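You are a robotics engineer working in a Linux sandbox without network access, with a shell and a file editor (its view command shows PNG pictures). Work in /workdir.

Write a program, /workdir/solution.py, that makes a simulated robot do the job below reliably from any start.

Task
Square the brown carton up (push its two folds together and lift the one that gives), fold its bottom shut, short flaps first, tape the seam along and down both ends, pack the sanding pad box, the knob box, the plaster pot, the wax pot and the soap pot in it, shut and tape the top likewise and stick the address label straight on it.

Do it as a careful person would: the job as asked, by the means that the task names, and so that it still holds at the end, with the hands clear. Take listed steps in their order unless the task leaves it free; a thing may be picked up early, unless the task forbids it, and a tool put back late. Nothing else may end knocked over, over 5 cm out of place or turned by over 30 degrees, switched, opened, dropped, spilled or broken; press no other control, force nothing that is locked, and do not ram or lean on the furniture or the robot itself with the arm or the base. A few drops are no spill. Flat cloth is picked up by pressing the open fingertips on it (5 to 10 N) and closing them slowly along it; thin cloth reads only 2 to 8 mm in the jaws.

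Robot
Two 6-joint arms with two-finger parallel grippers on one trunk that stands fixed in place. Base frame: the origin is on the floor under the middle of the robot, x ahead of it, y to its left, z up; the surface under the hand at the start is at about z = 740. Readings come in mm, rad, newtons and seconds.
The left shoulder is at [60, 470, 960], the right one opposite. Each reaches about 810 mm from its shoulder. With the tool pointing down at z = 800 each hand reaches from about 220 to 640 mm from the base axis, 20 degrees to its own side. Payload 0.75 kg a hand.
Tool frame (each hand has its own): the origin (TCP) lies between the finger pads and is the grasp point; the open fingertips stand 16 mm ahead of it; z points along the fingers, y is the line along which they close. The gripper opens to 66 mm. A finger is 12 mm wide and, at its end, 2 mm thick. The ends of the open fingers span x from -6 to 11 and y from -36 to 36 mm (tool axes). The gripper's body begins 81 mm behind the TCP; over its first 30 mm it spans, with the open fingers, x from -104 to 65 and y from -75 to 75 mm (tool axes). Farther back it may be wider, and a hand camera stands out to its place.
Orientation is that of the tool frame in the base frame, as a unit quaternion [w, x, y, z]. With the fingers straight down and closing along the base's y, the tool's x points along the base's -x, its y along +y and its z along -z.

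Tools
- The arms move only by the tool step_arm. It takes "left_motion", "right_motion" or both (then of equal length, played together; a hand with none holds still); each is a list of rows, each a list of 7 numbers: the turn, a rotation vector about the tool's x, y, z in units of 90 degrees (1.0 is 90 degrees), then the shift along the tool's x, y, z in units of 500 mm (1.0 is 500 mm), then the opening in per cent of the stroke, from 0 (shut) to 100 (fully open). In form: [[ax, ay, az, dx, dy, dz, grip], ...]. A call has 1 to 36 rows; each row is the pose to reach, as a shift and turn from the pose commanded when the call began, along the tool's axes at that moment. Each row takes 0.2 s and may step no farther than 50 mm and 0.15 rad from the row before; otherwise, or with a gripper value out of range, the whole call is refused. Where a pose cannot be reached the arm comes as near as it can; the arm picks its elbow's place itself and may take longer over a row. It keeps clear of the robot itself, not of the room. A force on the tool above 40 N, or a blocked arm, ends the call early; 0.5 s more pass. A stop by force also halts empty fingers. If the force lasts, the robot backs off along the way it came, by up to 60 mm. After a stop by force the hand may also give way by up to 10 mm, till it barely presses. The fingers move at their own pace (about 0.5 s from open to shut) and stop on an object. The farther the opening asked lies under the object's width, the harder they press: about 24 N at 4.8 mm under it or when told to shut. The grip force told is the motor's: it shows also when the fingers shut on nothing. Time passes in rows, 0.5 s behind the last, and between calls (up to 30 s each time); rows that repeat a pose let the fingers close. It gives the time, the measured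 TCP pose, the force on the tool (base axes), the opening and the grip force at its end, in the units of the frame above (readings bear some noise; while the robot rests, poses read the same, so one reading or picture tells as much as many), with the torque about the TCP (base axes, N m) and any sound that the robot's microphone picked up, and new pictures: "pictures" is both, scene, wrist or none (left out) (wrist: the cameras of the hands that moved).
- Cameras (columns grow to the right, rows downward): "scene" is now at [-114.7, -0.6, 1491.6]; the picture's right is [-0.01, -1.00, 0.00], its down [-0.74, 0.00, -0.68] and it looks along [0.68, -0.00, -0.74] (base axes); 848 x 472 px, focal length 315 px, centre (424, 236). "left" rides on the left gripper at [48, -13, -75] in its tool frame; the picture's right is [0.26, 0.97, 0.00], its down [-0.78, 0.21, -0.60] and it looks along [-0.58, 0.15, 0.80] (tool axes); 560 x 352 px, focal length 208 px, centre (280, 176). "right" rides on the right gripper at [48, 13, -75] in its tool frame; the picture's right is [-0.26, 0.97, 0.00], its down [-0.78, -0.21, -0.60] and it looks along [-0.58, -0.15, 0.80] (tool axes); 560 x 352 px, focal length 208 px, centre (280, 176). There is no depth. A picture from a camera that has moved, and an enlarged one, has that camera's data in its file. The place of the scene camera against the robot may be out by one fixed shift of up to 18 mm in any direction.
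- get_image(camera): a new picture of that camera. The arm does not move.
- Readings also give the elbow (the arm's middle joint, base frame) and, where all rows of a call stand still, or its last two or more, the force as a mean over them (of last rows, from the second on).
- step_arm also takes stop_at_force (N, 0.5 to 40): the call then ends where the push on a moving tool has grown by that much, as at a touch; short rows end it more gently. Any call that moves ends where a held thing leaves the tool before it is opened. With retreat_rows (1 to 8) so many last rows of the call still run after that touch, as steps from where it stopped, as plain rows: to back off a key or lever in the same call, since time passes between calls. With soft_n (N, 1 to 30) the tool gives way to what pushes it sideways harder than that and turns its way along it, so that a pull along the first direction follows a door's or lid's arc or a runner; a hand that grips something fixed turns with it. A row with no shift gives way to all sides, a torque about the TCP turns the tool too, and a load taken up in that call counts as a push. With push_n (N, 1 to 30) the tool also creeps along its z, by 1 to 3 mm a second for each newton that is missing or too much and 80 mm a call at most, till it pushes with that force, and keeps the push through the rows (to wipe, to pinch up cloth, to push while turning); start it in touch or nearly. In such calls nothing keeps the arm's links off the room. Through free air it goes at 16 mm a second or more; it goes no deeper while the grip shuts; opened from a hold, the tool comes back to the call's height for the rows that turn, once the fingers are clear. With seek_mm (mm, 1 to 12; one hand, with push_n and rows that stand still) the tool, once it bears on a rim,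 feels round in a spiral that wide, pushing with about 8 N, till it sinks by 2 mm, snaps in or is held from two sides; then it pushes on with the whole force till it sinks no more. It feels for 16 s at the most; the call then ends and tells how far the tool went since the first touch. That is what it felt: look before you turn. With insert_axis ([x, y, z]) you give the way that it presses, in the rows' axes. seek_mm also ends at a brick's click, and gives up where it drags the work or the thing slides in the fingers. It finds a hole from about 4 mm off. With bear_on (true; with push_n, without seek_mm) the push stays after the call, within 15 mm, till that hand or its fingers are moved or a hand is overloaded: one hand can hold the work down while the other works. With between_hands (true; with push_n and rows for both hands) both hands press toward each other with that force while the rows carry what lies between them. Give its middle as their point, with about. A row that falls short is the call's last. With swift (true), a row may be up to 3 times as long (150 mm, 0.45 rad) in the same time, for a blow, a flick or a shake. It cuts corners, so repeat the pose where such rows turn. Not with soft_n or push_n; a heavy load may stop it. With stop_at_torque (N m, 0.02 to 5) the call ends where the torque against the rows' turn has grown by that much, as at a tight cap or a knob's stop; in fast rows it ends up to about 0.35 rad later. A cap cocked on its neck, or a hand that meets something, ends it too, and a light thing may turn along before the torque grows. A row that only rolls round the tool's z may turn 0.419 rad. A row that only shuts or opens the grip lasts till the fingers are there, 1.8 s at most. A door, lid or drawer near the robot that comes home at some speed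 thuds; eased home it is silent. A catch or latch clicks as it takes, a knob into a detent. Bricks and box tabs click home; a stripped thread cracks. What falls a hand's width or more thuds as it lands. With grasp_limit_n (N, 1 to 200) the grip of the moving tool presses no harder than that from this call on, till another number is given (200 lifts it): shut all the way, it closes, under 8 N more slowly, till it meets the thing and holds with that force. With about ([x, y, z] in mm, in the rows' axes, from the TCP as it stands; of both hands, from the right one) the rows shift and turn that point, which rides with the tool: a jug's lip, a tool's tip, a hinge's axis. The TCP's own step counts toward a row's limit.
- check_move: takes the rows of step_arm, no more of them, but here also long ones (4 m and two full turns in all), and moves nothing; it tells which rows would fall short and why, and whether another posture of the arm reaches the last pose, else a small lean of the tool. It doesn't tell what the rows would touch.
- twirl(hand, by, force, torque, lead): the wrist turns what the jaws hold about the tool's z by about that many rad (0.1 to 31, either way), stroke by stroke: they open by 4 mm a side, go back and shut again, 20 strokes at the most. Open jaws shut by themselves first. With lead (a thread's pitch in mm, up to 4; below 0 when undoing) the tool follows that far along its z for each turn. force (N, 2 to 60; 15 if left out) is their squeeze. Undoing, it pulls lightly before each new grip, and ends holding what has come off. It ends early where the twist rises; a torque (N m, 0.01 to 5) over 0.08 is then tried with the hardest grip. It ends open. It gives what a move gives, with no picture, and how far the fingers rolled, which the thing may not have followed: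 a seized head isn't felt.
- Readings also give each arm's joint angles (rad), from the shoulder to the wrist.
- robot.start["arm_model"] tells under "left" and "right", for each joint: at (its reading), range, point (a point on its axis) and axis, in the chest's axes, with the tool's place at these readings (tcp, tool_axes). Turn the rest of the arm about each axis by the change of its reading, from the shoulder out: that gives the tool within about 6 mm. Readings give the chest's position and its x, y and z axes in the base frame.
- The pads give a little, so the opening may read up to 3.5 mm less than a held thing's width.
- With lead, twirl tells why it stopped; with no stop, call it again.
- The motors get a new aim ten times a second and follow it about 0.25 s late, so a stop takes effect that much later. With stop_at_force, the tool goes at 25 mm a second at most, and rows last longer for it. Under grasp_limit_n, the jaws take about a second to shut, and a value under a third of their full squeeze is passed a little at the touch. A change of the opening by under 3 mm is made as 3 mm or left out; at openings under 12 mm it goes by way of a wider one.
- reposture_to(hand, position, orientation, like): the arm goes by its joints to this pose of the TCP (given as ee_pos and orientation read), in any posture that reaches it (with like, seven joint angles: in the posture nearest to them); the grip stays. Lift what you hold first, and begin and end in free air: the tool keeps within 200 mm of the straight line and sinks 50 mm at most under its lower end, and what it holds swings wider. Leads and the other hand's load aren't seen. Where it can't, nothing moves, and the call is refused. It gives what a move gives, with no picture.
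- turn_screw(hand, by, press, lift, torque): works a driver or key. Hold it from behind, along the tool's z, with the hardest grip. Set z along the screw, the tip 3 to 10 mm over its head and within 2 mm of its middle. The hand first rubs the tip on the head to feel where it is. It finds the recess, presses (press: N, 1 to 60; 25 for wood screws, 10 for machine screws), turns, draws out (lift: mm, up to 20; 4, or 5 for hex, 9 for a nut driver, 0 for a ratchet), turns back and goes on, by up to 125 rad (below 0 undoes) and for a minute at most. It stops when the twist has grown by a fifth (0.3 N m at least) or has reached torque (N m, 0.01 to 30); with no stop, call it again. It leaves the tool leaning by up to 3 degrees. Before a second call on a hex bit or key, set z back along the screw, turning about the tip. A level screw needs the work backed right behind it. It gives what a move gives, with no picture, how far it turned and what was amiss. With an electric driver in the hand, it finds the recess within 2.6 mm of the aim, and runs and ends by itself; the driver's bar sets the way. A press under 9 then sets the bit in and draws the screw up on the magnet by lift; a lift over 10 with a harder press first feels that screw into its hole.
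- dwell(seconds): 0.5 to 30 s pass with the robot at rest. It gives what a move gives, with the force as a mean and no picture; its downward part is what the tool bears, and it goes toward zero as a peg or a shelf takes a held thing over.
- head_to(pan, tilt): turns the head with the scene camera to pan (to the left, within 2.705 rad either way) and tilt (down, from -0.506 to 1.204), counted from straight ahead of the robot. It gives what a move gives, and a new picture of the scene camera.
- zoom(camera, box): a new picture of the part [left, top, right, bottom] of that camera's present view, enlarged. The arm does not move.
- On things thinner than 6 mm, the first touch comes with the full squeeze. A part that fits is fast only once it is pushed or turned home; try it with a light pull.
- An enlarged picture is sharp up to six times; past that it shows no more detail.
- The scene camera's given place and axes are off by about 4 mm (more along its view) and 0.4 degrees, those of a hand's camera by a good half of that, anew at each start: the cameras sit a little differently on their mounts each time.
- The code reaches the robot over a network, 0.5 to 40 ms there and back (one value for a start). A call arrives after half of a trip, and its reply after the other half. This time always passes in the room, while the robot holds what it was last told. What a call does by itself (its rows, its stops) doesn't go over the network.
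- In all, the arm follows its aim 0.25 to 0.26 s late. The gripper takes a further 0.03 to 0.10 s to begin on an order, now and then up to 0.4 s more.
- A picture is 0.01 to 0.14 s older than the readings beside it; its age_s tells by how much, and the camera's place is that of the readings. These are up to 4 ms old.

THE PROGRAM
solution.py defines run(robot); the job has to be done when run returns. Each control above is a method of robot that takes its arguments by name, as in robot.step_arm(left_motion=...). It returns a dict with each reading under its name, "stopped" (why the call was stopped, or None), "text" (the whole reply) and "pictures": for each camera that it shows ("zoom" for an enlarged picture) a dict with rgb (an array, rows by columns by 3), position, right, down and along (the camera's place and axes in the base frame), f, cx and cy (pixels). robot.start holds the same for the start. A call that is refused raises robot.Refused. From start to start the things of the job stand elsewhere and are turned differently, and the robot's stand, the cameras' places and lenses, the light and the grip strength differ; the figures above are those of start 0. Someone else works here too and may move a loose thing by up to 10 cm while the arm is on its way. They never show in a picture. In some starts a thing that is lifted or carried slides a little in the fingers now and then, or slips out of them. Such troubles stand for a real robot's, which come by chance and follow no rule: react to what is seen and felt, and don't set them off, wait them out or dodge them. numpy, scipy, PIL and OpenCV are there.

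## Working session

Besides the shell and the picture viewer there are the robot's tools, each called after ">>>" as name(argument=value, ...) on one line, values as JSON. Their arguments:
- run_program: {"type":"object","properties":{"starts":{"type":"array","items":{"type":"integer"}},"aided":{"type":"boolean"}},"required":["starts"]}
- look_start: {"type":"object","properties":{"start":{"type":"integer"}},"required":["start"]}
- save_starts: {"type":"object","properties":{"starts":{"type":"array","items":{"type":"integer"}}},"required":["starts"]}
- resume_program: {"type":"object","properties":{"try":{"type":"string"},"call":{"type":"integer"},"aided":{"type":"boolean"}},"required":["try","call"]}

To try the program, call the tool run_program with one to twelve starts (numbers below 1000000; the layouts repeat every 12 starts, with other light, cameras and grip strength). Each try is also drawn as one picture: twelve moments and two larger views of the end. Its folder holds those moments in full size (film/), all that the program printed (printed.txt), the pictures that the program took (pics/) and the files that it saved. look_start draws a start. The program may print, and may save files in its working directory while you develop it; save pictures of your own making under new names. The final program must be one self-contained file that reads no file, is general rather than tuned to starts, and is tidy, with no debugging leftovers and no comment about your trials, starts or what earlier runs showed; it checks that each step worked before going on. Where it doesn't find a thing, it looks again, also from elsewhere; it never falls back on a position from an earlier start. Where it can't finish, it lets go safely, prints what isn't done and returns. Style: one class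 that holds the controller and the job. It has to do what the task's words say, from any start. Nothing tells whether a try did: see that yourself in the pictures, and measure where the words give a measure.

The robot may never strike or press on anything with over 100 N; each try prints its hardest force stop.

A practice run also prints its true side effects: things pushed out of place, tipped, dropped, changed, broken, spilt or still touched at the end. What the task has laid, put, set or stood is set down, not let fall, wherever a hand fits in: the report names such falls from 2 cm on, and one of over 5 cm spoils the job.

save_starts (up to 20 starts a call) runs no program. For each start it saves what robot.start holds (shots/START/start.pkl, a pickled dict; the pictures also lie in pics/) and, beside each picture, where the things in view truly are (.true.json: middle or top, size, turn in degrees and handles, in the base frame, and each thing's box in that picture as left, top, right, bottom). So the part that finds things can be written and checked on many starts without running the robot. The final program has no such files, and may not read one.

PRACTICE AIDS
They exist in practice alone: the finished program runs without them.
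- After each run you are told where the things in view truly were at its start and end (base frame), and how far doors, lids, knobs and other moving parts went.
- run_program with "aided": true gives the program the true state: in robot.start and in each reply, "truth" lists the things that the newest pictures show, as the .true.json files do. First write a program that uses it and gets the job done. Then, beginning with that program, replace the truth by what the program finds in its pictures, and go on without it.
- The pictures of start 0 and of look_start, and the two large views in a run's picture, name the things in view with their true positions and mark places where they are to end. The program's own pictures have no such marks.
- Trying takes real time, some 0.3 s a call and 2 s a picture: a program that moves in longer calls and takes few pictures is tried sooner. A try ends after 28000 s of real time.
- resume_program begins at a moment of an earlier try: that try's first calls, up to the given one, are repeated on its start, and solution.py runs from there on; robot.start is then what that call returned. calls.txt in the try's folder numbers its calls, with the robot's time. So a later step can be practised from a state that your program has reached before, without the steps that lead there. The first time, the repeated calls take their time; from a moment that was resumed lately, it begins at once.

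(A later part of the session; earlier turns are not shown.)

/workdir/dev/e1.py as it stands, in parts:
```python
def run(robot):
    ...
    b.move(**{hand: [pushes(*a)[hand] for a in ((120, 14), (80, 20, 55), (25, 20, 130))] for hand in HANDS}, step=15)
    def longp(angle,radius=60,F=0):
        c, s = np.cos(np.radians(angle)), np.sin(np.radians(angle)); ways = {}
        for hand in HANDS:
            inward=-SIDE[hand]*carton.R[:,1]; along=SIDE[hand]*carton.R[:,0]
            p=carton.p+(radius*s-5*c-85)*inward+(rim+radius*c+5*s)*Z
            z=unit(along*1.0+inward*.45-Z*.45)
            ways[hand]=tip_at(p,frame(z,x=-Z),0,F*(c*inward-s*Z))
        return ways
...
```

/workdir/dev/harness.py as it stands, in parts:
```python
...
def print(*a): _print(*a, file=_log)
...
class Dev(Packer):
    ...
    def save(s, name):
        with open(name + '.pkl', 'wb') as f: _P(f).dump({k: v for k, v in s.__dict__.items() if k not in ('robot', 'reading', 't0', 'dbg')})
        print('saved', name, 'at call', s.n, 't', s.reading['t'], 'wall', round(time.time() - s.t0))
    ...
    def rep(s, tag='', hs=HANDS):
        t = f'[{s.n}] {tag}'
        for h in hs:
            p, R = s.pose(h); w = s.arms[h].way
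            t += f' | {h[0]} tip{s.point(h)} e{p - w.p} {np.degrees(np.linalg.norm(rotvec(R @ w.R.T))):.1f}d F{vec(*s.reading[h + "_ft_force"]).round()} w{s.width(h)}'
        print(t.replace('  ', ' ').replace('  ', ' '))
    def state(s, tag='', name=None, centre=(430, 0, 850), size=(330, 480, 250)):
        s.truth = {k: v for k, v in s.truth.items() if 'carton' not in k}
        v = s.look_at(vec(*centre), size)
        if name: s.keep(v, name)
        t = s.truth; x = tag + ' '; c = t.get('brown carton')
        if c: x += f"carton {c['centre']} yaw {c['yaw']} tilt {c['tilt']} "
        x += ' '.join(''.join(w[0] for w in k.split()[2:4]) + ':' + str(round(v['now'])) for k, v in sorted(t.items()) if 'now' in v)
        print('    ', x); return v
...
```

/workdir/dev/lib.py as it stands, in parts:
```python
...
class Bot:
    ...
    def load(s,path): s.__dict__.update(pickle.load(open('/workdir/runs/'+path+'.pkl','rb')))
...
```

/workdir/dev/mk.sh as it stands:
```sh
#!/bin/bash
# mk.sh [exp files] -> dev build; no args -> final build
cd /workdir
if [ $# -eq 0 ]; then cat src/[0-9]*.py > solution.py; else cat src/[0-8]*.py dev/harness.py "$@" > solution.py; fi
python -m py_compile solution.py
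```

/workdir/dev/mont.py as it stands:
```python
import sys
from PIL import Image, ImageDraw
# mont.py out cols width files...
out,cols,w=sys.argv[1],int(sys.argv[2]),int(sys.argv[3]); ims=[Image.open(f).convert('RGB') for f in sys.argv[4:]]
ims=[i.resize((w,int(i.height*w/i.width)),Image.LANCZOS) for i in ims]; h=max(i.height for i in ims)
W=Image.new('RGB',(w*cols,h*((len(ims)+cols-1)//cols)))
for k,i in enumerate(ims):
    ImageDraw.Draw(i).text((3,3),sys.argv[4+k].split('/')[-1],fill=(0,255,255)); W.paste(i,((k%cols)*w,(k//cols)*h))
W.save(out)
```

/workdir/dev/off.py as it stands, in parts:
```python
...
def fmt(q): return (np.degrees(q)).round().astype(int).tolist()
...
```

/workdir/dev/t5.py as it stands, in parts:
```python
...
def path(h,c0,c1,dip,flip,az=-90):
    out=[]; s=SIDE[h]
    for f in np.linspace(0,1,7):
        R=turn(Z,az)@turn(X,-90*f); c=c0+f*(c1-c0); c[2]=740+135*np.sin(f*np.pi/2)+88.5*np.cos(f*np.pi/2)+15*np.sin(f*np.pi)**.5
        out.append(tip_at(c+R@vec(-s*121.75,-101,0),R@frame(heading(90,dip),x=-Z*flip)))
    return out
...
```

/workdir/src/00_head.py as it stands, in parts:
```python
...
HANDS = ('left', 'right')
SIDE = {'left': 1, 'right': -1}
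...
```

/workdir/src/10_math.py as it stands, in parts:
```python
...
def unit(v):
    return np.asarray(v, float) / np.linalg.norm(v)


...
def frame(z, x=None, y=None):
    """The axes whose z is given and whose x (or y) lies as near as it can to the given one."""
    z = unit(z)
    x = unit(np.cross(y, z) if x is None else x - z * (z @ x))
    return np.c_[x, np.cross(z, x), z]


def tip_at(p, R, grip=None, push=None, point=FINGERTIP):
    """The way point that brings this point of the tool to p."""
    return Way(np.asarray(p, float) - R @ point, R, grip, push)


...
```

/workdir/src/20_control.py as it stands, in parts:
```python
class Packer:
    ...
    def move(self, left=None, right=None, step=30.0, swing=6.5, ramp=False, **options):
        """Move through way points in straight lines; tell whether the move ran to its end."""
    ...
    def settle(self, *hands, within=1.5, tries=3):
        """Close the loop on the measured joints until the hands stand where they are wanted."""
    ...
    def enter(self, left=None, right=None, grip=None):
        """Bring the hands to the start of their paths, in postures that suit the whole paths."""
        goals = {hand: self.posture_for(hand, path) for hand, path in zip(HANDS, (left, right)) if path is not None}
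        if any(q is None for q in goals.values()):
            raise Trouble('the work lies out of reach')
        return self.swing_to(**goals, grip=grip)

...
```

View /workdir/tmp/m.png

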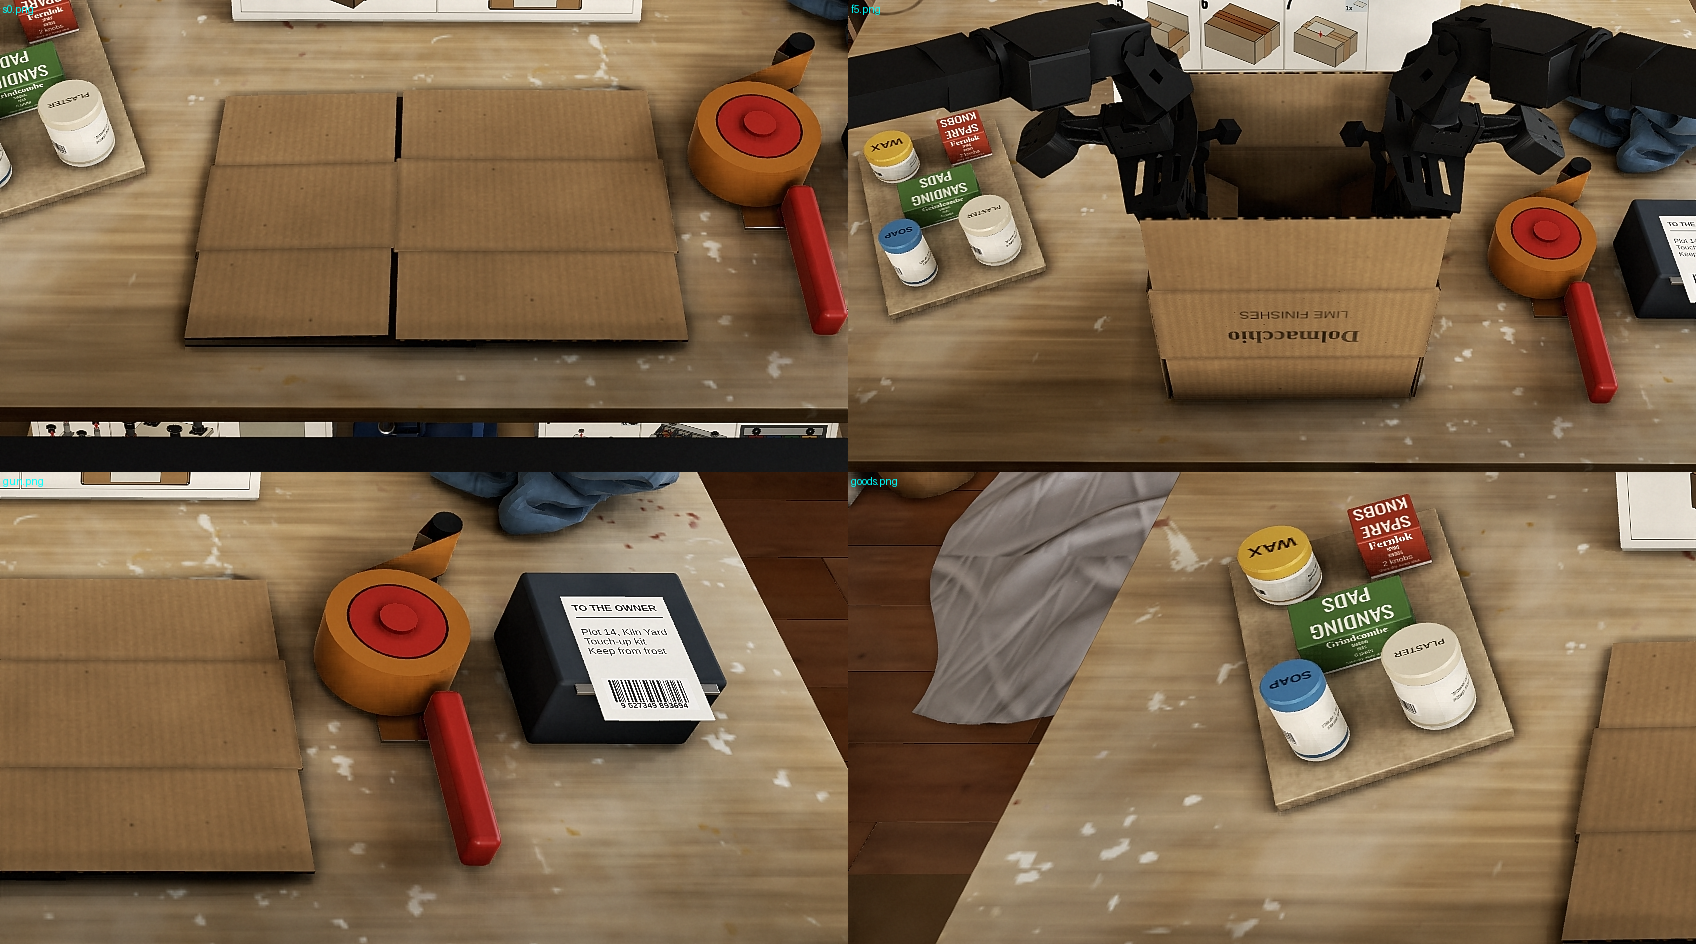

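```bash
cd /workdir; ls tmp | head -100; ls runs/003_start5 runs/004_start5/ runs/019_start6 runs/002_start5; ls runs/002_start5/pics runs/003_start5/pics runs/004_start5/pics | head -80
```

```text
a.png
b.png
cal.pkl
log.txt
m.png
m0.png
m1.png
m2.png
ortho.png
runs/002_start5:
calls.txt
film
film.png
pics
printed.txt
solution.py
z_card.png
z_card1.png
z_card2.png
z_card3.png
z_card4.png
z_carton.png
z_goods.png
z_gun.png
z_label.png

runs/003_start5:
calls.txt
film
film.png
pics
printed.txt
solution.py
v0.json
v0.png
v1.json
v1.png
v2.json
v2.png
v3.json
v3.png
v4.json
v4.png
v5.json
v5.png

runs/004_start5/:
calls.txt
film
film.png
log.txt
pics
printed.txt
solution.py
v0.json
v0.png
v1.json
v1.png
v2.json
v2.png
v3.json
v3.png

runs/019_start6:
calls.txt
film
film.png
g0.json
g0.png
g1.json
g1.png
g2.json
g2.png
g3.json
g3.png
g4.json
g4.png
g5.json
g5.png
log.txt
pics
printed.txt
rec.jsonl
s.pkl
s1.pkl
solution.py
v0.json
v0.png
runs/002_start5/pics:
000_left.json
000_left.png
000_right.json
000_right.png
000_scene.json
000_scene.png
001_zoom.json
001_zoom.png
002_zoom.json
002_zoom.png
003_zoom.json
003_zoom.png
004_zoom.json
004_zoom.png
005_zoom.json
005_zoom.png
006_zoom.json
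006_zoom.png
007_zoom.json
007_zoom.png
008_zoom.json
008_zoom.png
009_zoom.json
009_zoom.png

runs/003_start5/pics:
000_left.json
000_left.png
000_right.json
000_right.png
000_scene.json
000_scene.png
002_zoom.json
002_zoom.png
005_zoom.json
005_zoom.png
007_zoom.json
007_zoom.png
010_zoom.json
010_zoom.png
012_zoom.json
012_zoom.png
015_zoom.json
015_zoom.png

runs/004_start5/pics:
000_left.json
000_left.png
000_right.json
000_right.png
000_scene.json
000_scene.png
002_zoom.json
002_zoom.png
006_zoom.json
006_zoom.png
008_zoom.json
008_zoom.png
011_zoom.json
011_zoom.png
```

```bash
cd /workdir; python dev/mont.py tmp/m.png 2 848 runs/002_start5/z_card.png runs/002_start5/z_card3.png runs/004_start5/v0.png runs/004_start5/v1.png; python dev/mont.py tmp/m1.png 3 600 runs/019_start6/g[0-5].png runs/003_start5/v[0-5].png
```

```text
(no output)
```

View /workdir/tmp/m.png

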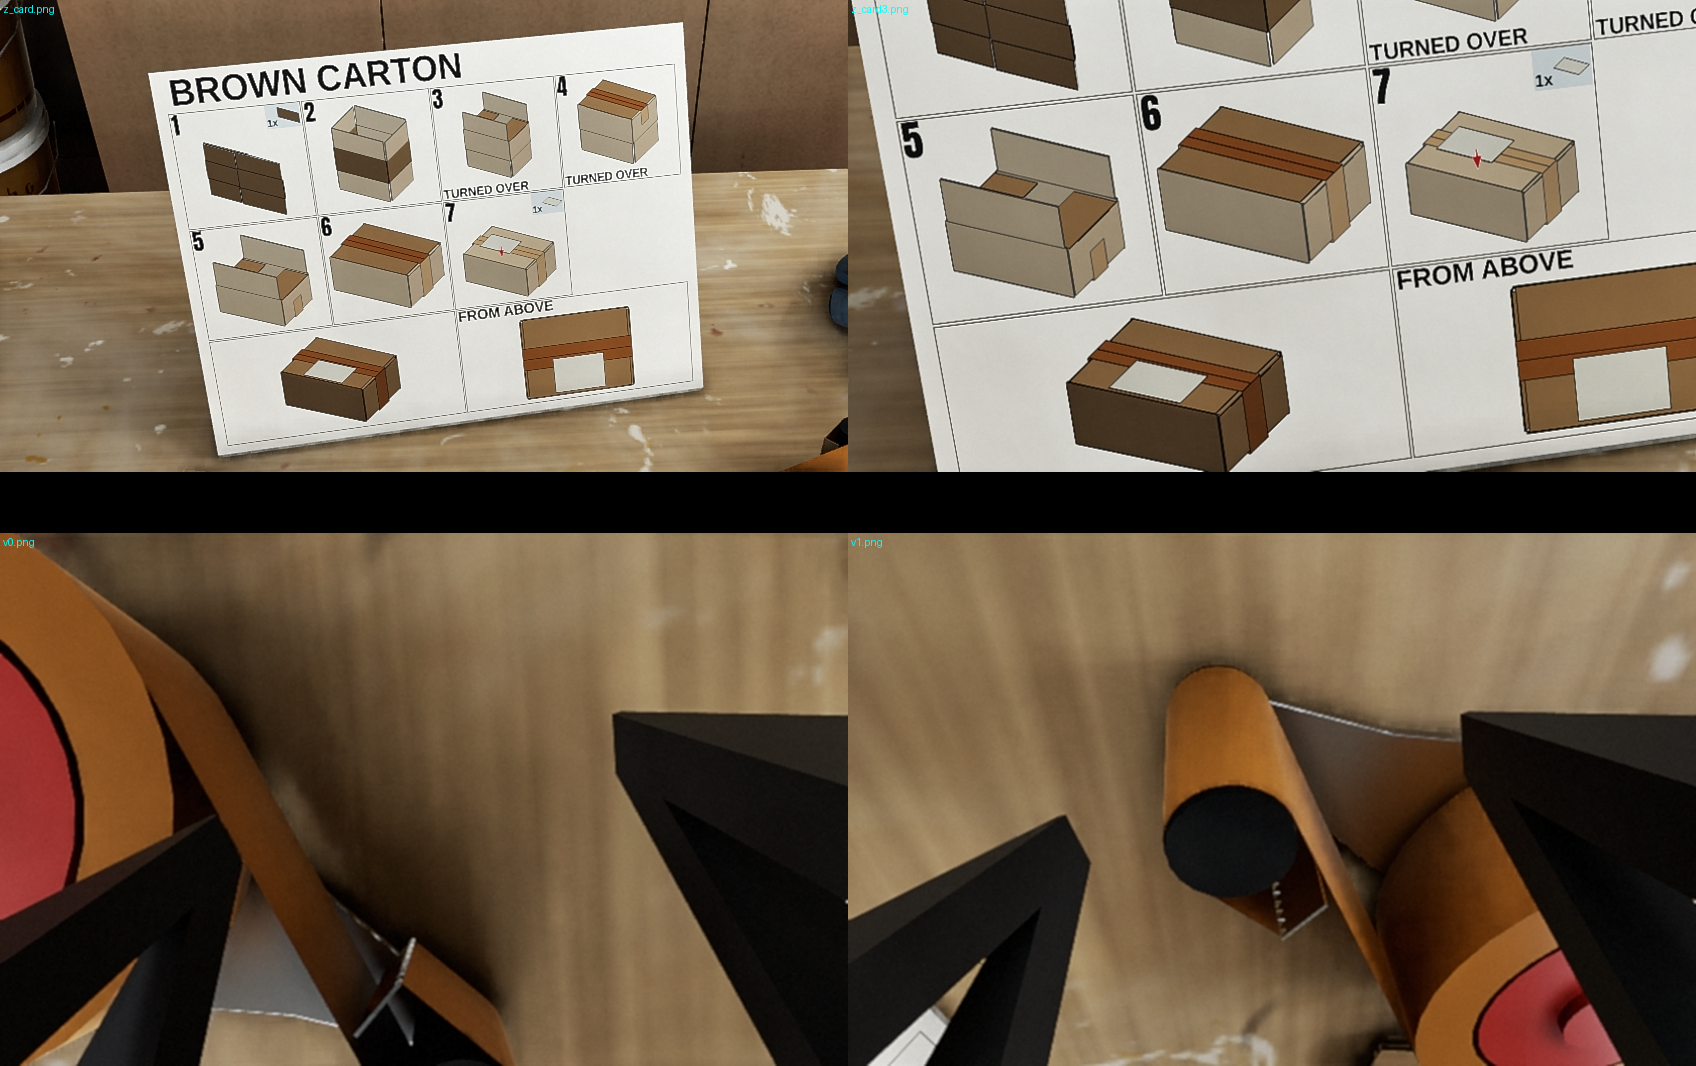

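View /workdir/tmp/m1.png

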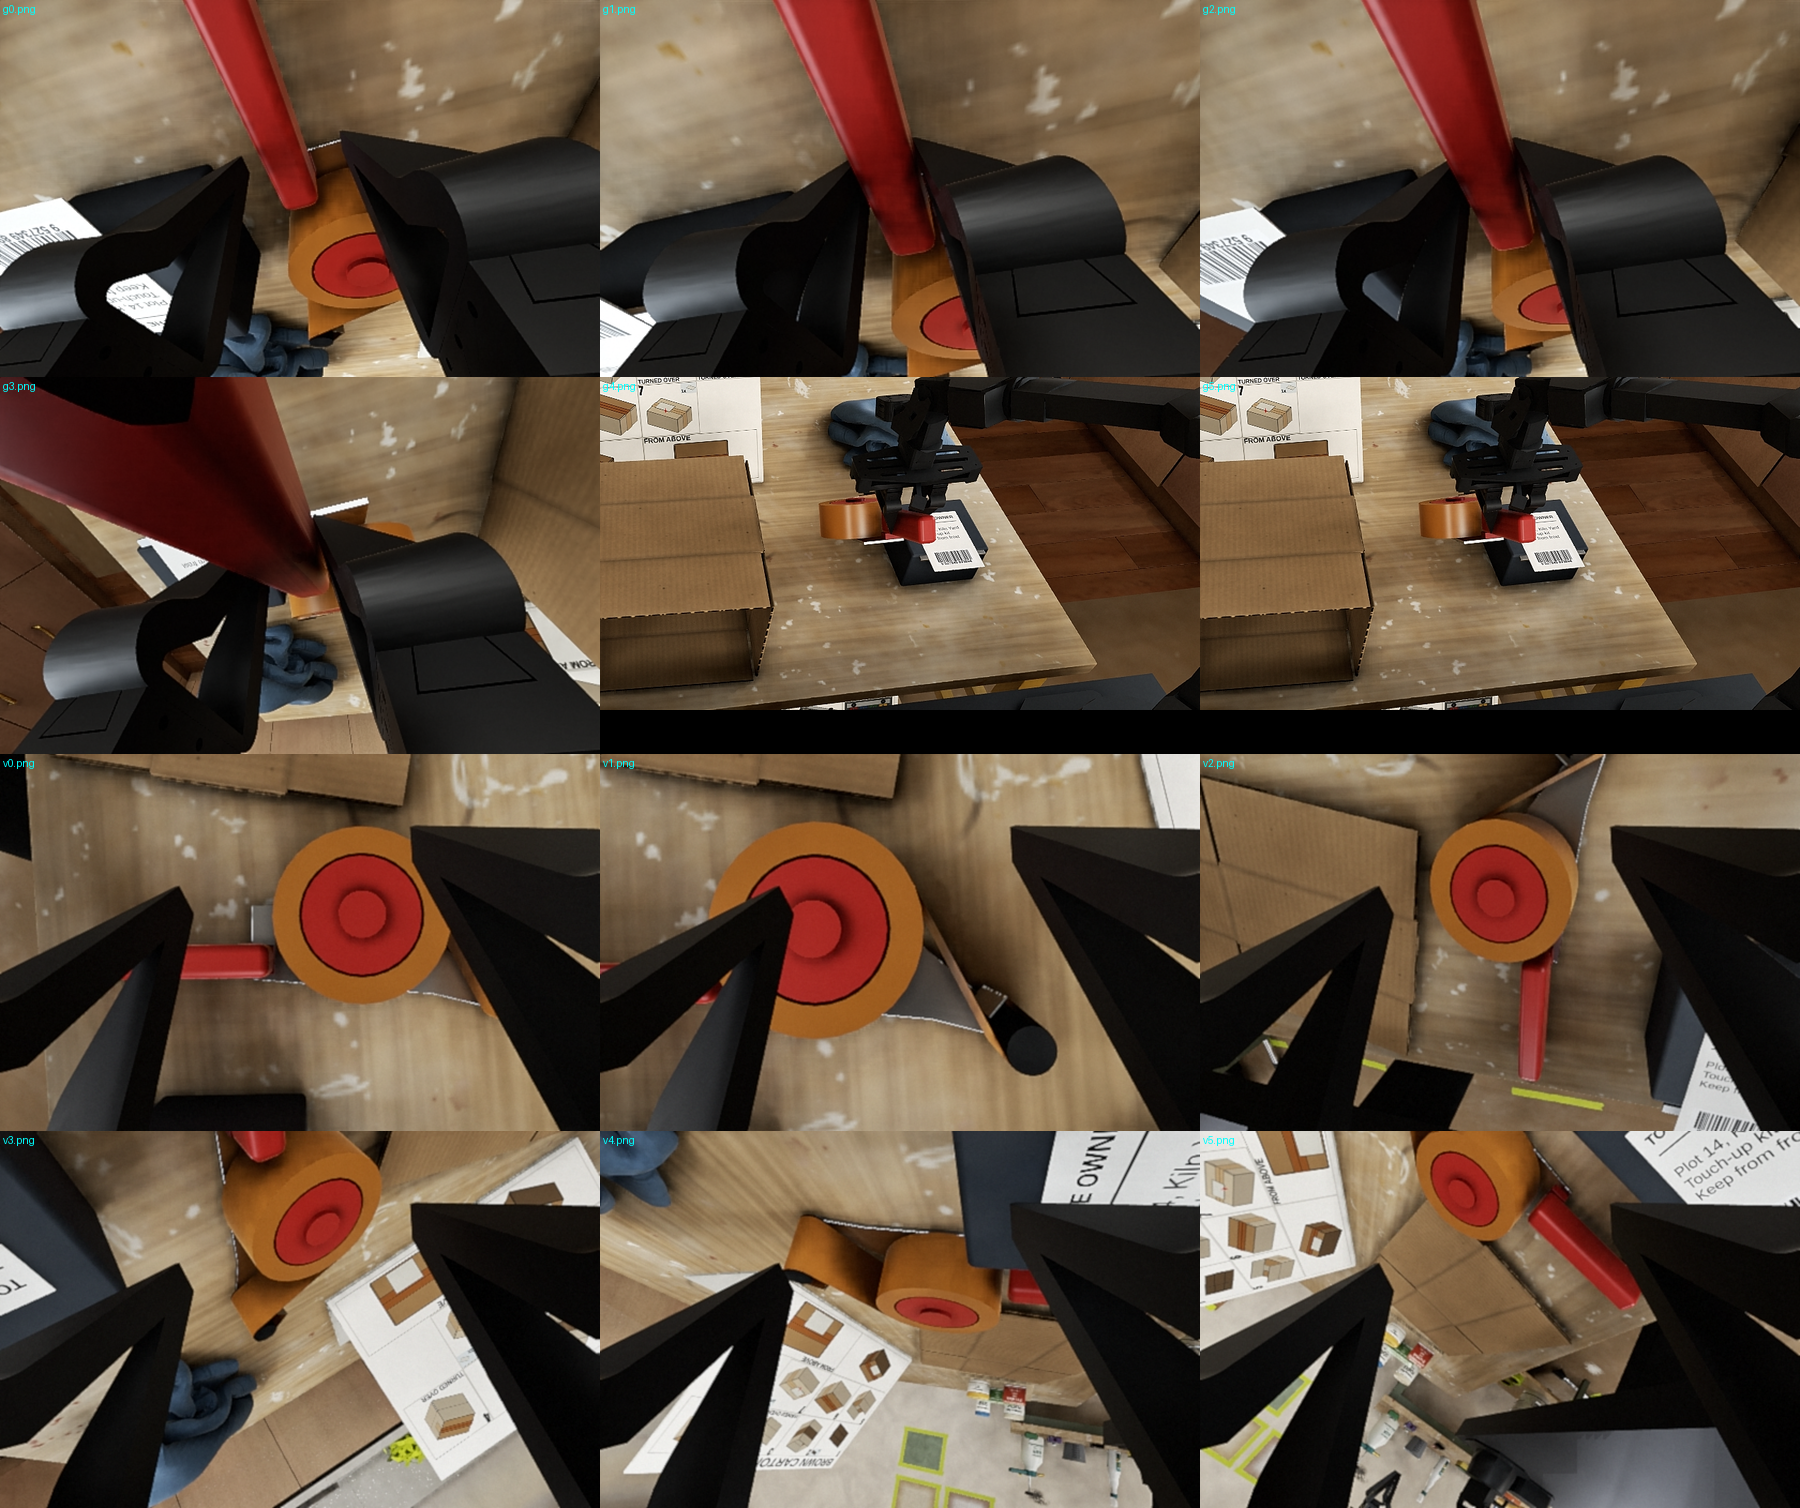

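```bash
cd /workdir; python - <<'E'
s=open('dev/e1.py').read()
a=s.index('    def longp'); 
s=s[:a]+'''    def longp(angle,radius=66,F=0):
        c, s = np.cos(np.radians(angle)), np.sin(np.radians(angle)); ways = {}
        for hand in HANDS:
            inward=-SIDE[hand]*carton.R[:,1]; along=SIDE[hand]*carton.R[:,0]
            p=carton.p+(radius*s-(5+6*c)*c-85)*inward+(rim+radius*c+5*s)*Z-20*carton.R[:,0]
            z=unit(along*.9-Z)
            ways[hand]=tip_at(p,frame(z,x=-Z),0,F*(c*inward-s*Z))
        return ways
    S=[longp(-8,115),longp(-12,66),longp(0,66)]+[longp(a,r,F) for a,r,F in ((10,66,1),(25,66,3),(45,62,4),(70,58,4),(90,55,4))]
    b.enter(**{h:[s[h] for s in S] for h in HANDS},grip=0); b.move(**S[1]); b.settle(*HANDS,within=2.5); b.move(**S[2],step=8)
    for i,s in enumerate(S[3:]):
        b.move(**s,step=8); b.rep(i); b.state(str(i),f'f{i}',size=SZ)
    b.save('long')
    b.move(**{h:[longp(a,r)[h] for a,r in ((70,60),(40,60),(0,65),(-8,115))] for h in HANDS},step=15); b.state('rel','f8',size=SZ)
'''
open('dev/e1.py','w').write(s)
E
dev/mk.sh dev/e1.py; python dev/dry.py
```

```text
  dry[2] run:709 {'left q5': 0.03, 'right q5': 0.01, 'HANDS': 14.42, 'left span': -602.85}
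  dry[8] run:711 {'HANDS': 5.96}
  dry[9] run:711 {'HANDS': 7.4}
  dry[10] run:713 {'HANDS': 11.05, 'left span': -602.85}
dry ok t 21 calls 10 {'left': [35, 50, 23, -147, -82, 129], 'right': [55, 9, 89, -149, -49, 131]}
```

```bash
cd /workdir; sed -i 's/-20\*carton.R\[:,0\]/-25*carton.R[:,0]-along*max(0,angle-45)*.4/; s/(-8,115)/(-10,105)/g' dev/e1.py; dev/mk.sh dev/e1.py; python dev/dry.py
```

```text
  dry[2] run:709 {'left q5': 0.0, 'right q5': 0.01, 'left span': -597.59}
  dry[10] run:713 {'left span': -597.59}
dry ok t 21 calls 10 {'left': [35, 47, 30, -146, -78, 126], 'right': [56, 10, 90, -149, -47, 131]}
```

>>> resume_program(try="027_start6", call=96, aided=true)

```text
start 6: the program ran to its end; ended at 179 s after 16 calls; force stops 0; side effects: none; picture: runs/029_start6/film.png
truly, at the start (base frame, mm): brown carton middle [435.0, 80.0, 742.0], turned -90.0 degrees; sanding pad box middle [567.0, 392.0, 766.0], turned 114.0 degrees; brown carton inside top [390.0, 80.0, 828.0], turned -90.0 degrees; knob box middle [665.0, 388.0, 769.0], turned 114.0 degrees; plaster pot middle [502.0, 317.0, 780.0], turned 114.0 degrees; wax pot middle [630.0, 466.0, 769.0], turned 114.0 degrees; soap pot middle [467.0, 396.0, 783.0], turned 114.0 degrees; address label middle [439.0, -445.0, 815.0], turned -90.0 degrees; brown carton back bottom flap middle [341.0, -90.0, 752.0], turned to 0.0 degrees (shut 90.0, open 0.0); brown carton back wall middle [435.0, -90.0, 752.0], turned to 178.0 degrees (shut 90.0, open 0.0); brown carton front bottom flap middle [341.0, 80.0, 742.0], turned to 0.0 degrees (shut 90.0, open 0.0); brown carton left bottom flap middle [345.0, 115.0, 749.0], turned to 0.0 degrees (shut 90.0, open 0.0); brown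 carton back top flap middle [529.0, -90.0, 752.0], turned to 0.0 degrees (shut 90.0, open 0.0); brown carton left wall middle [435.0, 115.0, 749.0], turned to 2.0 degrees (shut 90.0, open 0.0); brown carton front top flap middle [529.0, 80.0, 742.0], turned to 0.0 degrees (shut 90.0, open 0.0); brown carton left top flap middle [525.0, 115.0, 749.0], turned to 0.0 degrees (shut 90.0, open 0.0)
truly, at the end (base frame, mm): brown carton middle [257.0, -39.0, 876.0], turned -76.0 degrees; sanding pad box middle [567.0, 392.0, 766.0], turned 114.0 degrees; brown carton inside top [342.0, -18.0, 921.0], turned -76.0 degrees; knob box middle [665.0, 388.0, 769.0], turned 114.0 degrees; plaster pot middle [502.0, 317.0, 780.0], turned 114.0 degrees; wax pot middle [630.0, 466.0, 769.0], turned 114.0 degrees; soap pot middle [467.0, 396.0, 783.0], turned 114.0 degrees; address label middle [439.0, -445.0, 815.0], turned -90.0 degrees; brown carton front bottom flap middle [258.0, -39.0, 970.0], turned to 0.3 degrees (shut 90.0, open 0.0); brown carton back bottom flap middle [426.0, -3.0, 970.0], turned to 1.4 degrees (shut 90.0, open 0.0); brown carton left bottom flap middle [322.0, 58.0, 937.0], turned to 71.2 degrees (shut 90.0, open 0.0); brown carton right bottom flap middle [362.0, -99.0, 937.0], turned to 71.1 degrees (shut 90.0, open 0.0); brown carton back wall middle [427.0, -2.0, 876.0], turned to 91.5 degrees (shut 90.0, open 0.0); brown carton left wall middle [314.0, 98.0, 876.0], turned to 88.5 degrees (shut 90.0, open 0.0); brown carton right wall middle [371.0, -139.0, 876.0], turned to 88.5 degrees (shut 90.0, open 0.0); brown carton front top flap middle [261.0, -38.0, 783.0], turned to 4.2 degrees (shut 90.0, open 0.0)
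truly, parts that move: brown carton back bottom flap turns from 90 (shut) to 0 (open) degrees: 0 at the start, -0.3 to 2.8 on the way, 1.4 at the end; brown carton back wall turns from 90 (shut) to 0 (open) degrees: 178 at the start, 89.5 to 178 on the way, 91.5 at the end; brown carton front bottom flap turns from 90 (shut) to 0 (open) degrees: 0 at the start, 0 to 5.1 on the way, 0.3 at the end; brown carton left bottom flap turns from 90 (shut) to 0 (open) degrees: 0 at the start, 0 to 139.6 on the way, 71.2 at the end; brown carton back top flap turns from 90 (shut) to 0 (open) degrees: 0 at the start, -0.5 to 0 on the way, -0.5 at the end; brown carton left wall turns from 90 (shut) to 0 (open) degrees: 2 at the start, 2 to 90.5 on the way, 88.5 at the end; brown carton front top flap turns from 90 (shut) to 0 (open) degrees: 0 at the start, 0 to 4.4 on the way, 4.2 at the end; brown carton left top flap turns from 90 (shut) to 0 (open) degrees: 0 at the start, 0 to 0.1 on the way, 0.1 at the end
```

```bash
cd /workdir; cat runs/029_start6/log.txt; python dev/mont.py tmp/m.png 3 600 runs/029_start6/f?.png
```

```text
   [98] !! left hand out of reach, approached as far as the arm can: row 19 (row 19: joint 6 at its end (1 is at the shoulder); short by 8.0 mm and 0.087 rad)
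   [99] !! left hand out of reach, approached as far as the arm can: row 1 (row 1: joint 6 at its end (1 is at the shoulder); short by 11.0 mm and 0.07 rad)
[101] 0 | l tip[ 499.1 16.8 1000.5] e[14.2 5. 8.6] 3.1d F[ 7. -5. 2.] w0.0 | r tip[ 321.6 7. 1017.9] e[ 5.5 -3.6 25.8] 2.8d F[-5. -6. 7.] w0.0
     0 carton [311.0, -14.0, 876.0] yaw -90.0 tilt 90 bb:3 bt:0 bw:90 fb:5 lb:71 lw:90 rb:71 rw:90
[103] 1 | l tip[472.8 8.8 997.3] e[ 6. -2.7 9.4] 1.9d F[10. -7. 2.] w0.0 | r tip[348.6 -1.9 997.5] e[ 14.8 -12.2 9.6] 2.3d F[-3. -4. -0.] w0.0
     1 carton [287.0, -27.0, 876.0] yaw -85.0 tilt 90 bb:2 bt:0 bw:92 fb:0 lb:71 lw:88 rb:71 rw:88
[105] 2 | l tip[454.8 10.8 975.4] e[ 6.8 -0.7 2.1] 1.9d F[ 9. -7. 1.] w0.0 | r tip[366.4 -3.1 981.1] e[ 13.6 -13.5 7.8] 2.5d F[-4. -4. -1.] w0.0
     2 carton [267.0, -35.0, 876.0] yaw -79.0 tilt 90 bb:2 bt:0 bw:92 fb:0 lb:71 lw:88 rb:71 rw:88
[107] 3 | l tip[443.6 20.5 956.5] e[10.5 -0.9 6. ] 2.1d F[ 8. -6. 2.] w0.0 | r tip[375.1 -7.7 959.5] e[ 7.6 -8.3 9. ] 2.2d F[-0. -0. 3.] w0.0
     3 carton [257.0, -38.0, 876.0] yaw -77.0 tilt 90 bb:2 bt:0 bw:92 fb:0 lb:71 lw:88 rb:71 rw:88
[109] 4 | l tip[444.7 24. 959.7] e[14. -4.9 28.4] 4.2d F[ 6. -10. 13.] w0.0 | r tip[378. -8.5 952. ] e[ 7.3 -1.4 20.9] 3.7d F[ 2. 2. 12.] w0.0
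     4 carton [258.0, -39.0, 876.0] yaw -76.0 tilt 90 bb:2 bt:0 bw:92 fb:0 lb:71 lw:88 rb:71 rw:88
saved long at call 110 t 175.3 wall 41
     rel carton [257.0, -39.0, 876.0] yaw -76.0 tilt 90 bb:1 bw:92 fb:0 ft:4 lb:71 lw:88 rb:71 rw:88
```

View /workdir/tmp/m.png

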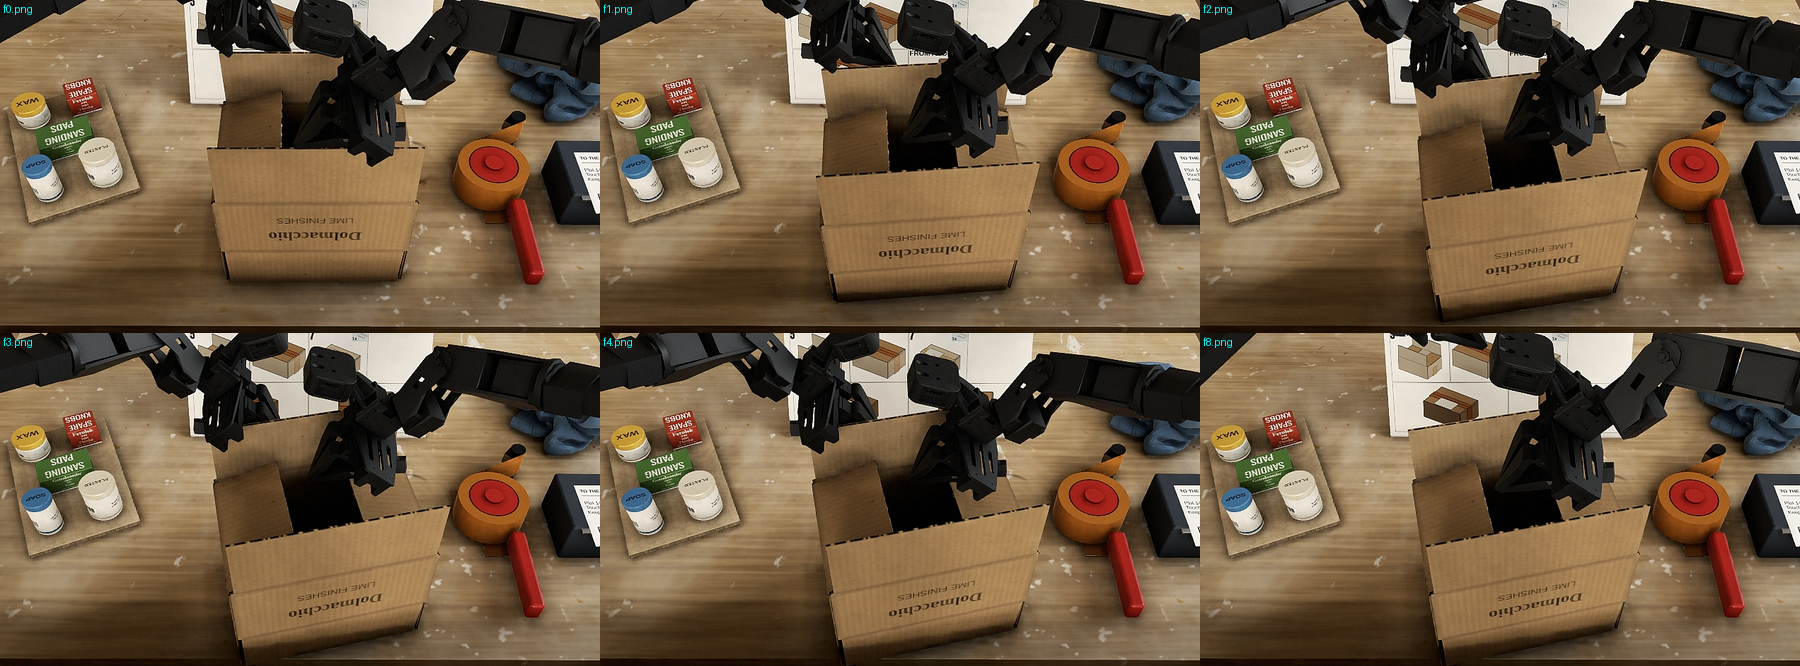

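```bash
cd /workdir; python - <<'E'
import sys; sys.path.insert(0,'dev')
from off import *
for r in ('026_start6','027_start6'):
    print(r); print(open(f'runs/{r}/calls.txt').read()[-1500:] if 0 else '')
class U(pickle.Unpickler):
    def persistent_load(s,i): return globals()[i[0]](*i[1])
for f in ('026_start6/cal','026_start6/sq','027_start6/stand','027_start6/bent','027_start6/short'):
    d=U(open(f'runs/{f}.pkl','rb')).load(); print(f,{h:fmt(d['arms'][h].q) for h in HANDS})
E
head -c 1500 runs/029_start6/calls.txt; tail -c 1500 runs/029_start6/calls.txt
```

```text
026_start6

027_start6

026_start6/cal {'left': [-29, -35, 130, -2, 83, 4], 'right': [-31, -35, 130, 1, 85, -1]}
026_start6/sq {'left': [13, 9, 114, 51, 58, -16], 'right': [31, 9, 89, 13, 75, 29]}
027_start6/stand {'left': [42, 49, 17, 17, 128, 51], 'right': [40, 39, 34, 15, 121, 46]}
027_start6/bent {'left': [47, 31, 75, 4, 69, 136], 'right': [44, 28, 81, 5, 67, 132]}
027_start6/short {'left': [45, 25, 58, 14, 83, 135], 'right': [42, 21, 65, 15, 81, 131]}
1 5.3 s step_arm
2 6.5 s head_to
3 6.5 s zoom
4 6.5 s zoom
5 6.5 s zoom
6 6.5 s zoom
7 6.5 s zoom
8 12.8 s step_arm
9 12.8 s get_image
10 12.8 s get_image
11 15.2 s step_arm
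12 15.2 s get_image
13 15.2 s get_image
14 18.4 s step_arm
15 18.4 s get_image
16 18.4 s get_image
17 20.6 s step_arm
18 20.6 s get_image
19 20.6 s get_image
20 24.9 s step_arm
21 25.0 s get_image
22 25.0 s get_image
23 28.4 s step_arm
24 28.4 s get_image
25 28.4 s get_image
26 30.8 s step_arm
27 30.8 s get_image
28 30.8 s get_image
29 35.2 s step_arm
30 46.1 s zoom
31 51.0 s step_arm
32 52.5 s step_arm
33 53.2 s step_arm
34 54.0 s step_arm
35 54.7 s step_arm
36 57.0 s step_arm
37 58.9 s step_arm
38 59.7 s step_arm
39 60.4 s step_arm
40 61.2 s step_arm
41 62.0 s step_arm
42 63.5 s step_arm
43 64.2 s step_arm
44 64.9 s step_arm
45 66.0 s step_arm
46 67.2 s step_arm
47 68.5 s step_arm
48 70.0 s step_arm
49 71.1 s step_arm
50 72.0 s step_arm
51 73.8 s step_arm
52 75.9 s step_arm
53 78.0 s step_arm
54 79.4 s step_arm
55 79.4 s zoom
56 80.1 s step_arm
57 81.6 s step_arm
58 83.1 s step_arm
59 84.3 s step_arm
60 87.0 s step_arm
61 87.0 s zoom
62 112.5 s dwell
63 116.8 s step_arm
64 118.3 s step_arm
65 118.4 s zoom
66 120.5 s step_arm
67 120.5 s zoom
68 124.9 s step_arm
69 126.2 s step_arm
70 127.5 s step_arm
71 128.4 s step_arm
72 128.5 s zoom
73 133.2 s step_arm
74 133.2 s zoom
75 135.3 s step_arm
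76 135.3 s zoom
77 136.2 s step_arm
78 137.5 s step_arm
79 137.5 s zoom
80 141.5 s step_arm
81 142.6 s step_arm
82 .2 s step_arm
34 54.0 s step_arm
35 54.7 s step_arm
36 57.0 s step_arm
37 58.9 s step_arm
38 59.7 s step_arm
39 60.4 s step_arm
40 61.2 s step_arm
41 62.0 s step_arm
42 63.5 s step_arm
43 64.2 s step_arm
44 64.9 s step_arm
45 66.0 s step_arm
46 67.2 s step_arm
47 68.5 s step_arm
48 70.0 s step_arm
49 71.1 s step_arm
50 72.0 s step_arm
51 73.8 s step_arm
52 75.9 s step_arm
53 78.0 s step_arm
54 79.4 s step_arm
55 79.4 s zoom
56 80.1 s step_arm
57 81.6 s step_arm
58 83.1 s step_arm
59 84.3 s step_arm
60 87.0 s step_arm
61 87.0 s zoom
62 112.5 s dwell
63 116.8 s step_arm
64 118.3 s step_arm
65 118.4 s zoom
66 120.5 s step_arm
67 120.5 s zoom
68 124.9 s step_arm
69 126.2 s step_arm
70 127.5 s step_arm
71 128.4 s step_arm
72 128.5 s zoom
73 133.2 s step_arm
74 133.2 s zoom
75 135.3 s step_arm
76 135.3 s zoom
77 136.2 s step_arm
78 137.5 s step_arm
79 137.5 s zoom
80 141.5 s step_arm
81 142.6 s step_arm
82 143.3 s step_arm
83 144.0 s step_arm
84 144.8 s step_arm
85 145.9 s step_arm
86 147.0 s step_arm
87 147.9 s step_arm
88 147.9 s zoom
89 149.1 s step_arm
90 149.1 s zoom
91 150.2 s step_arm
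92 150.2 s zoom
93 151.3 s step_arm
94 151.4 s zoom
95 152.3 s step_arm
96 152.3 s zoom
97 155.5 s step_arm
98 159.9 s step_arm
99 160.6 s step_arm
100 168.3 s step_arm
101 169.4 s step_arm
102 169.4 s zoom
103 170.8 s step_arm
104 170.8 s zoom
105 172.2 s step_arm
106 172.2 s zoom
107 173.8 s step_arm
108 173.8 s zoom
109 175.3 s step_arm
110 175.3 s zoom
111 178.7 s step_arm
112 178.7 s zoom
```

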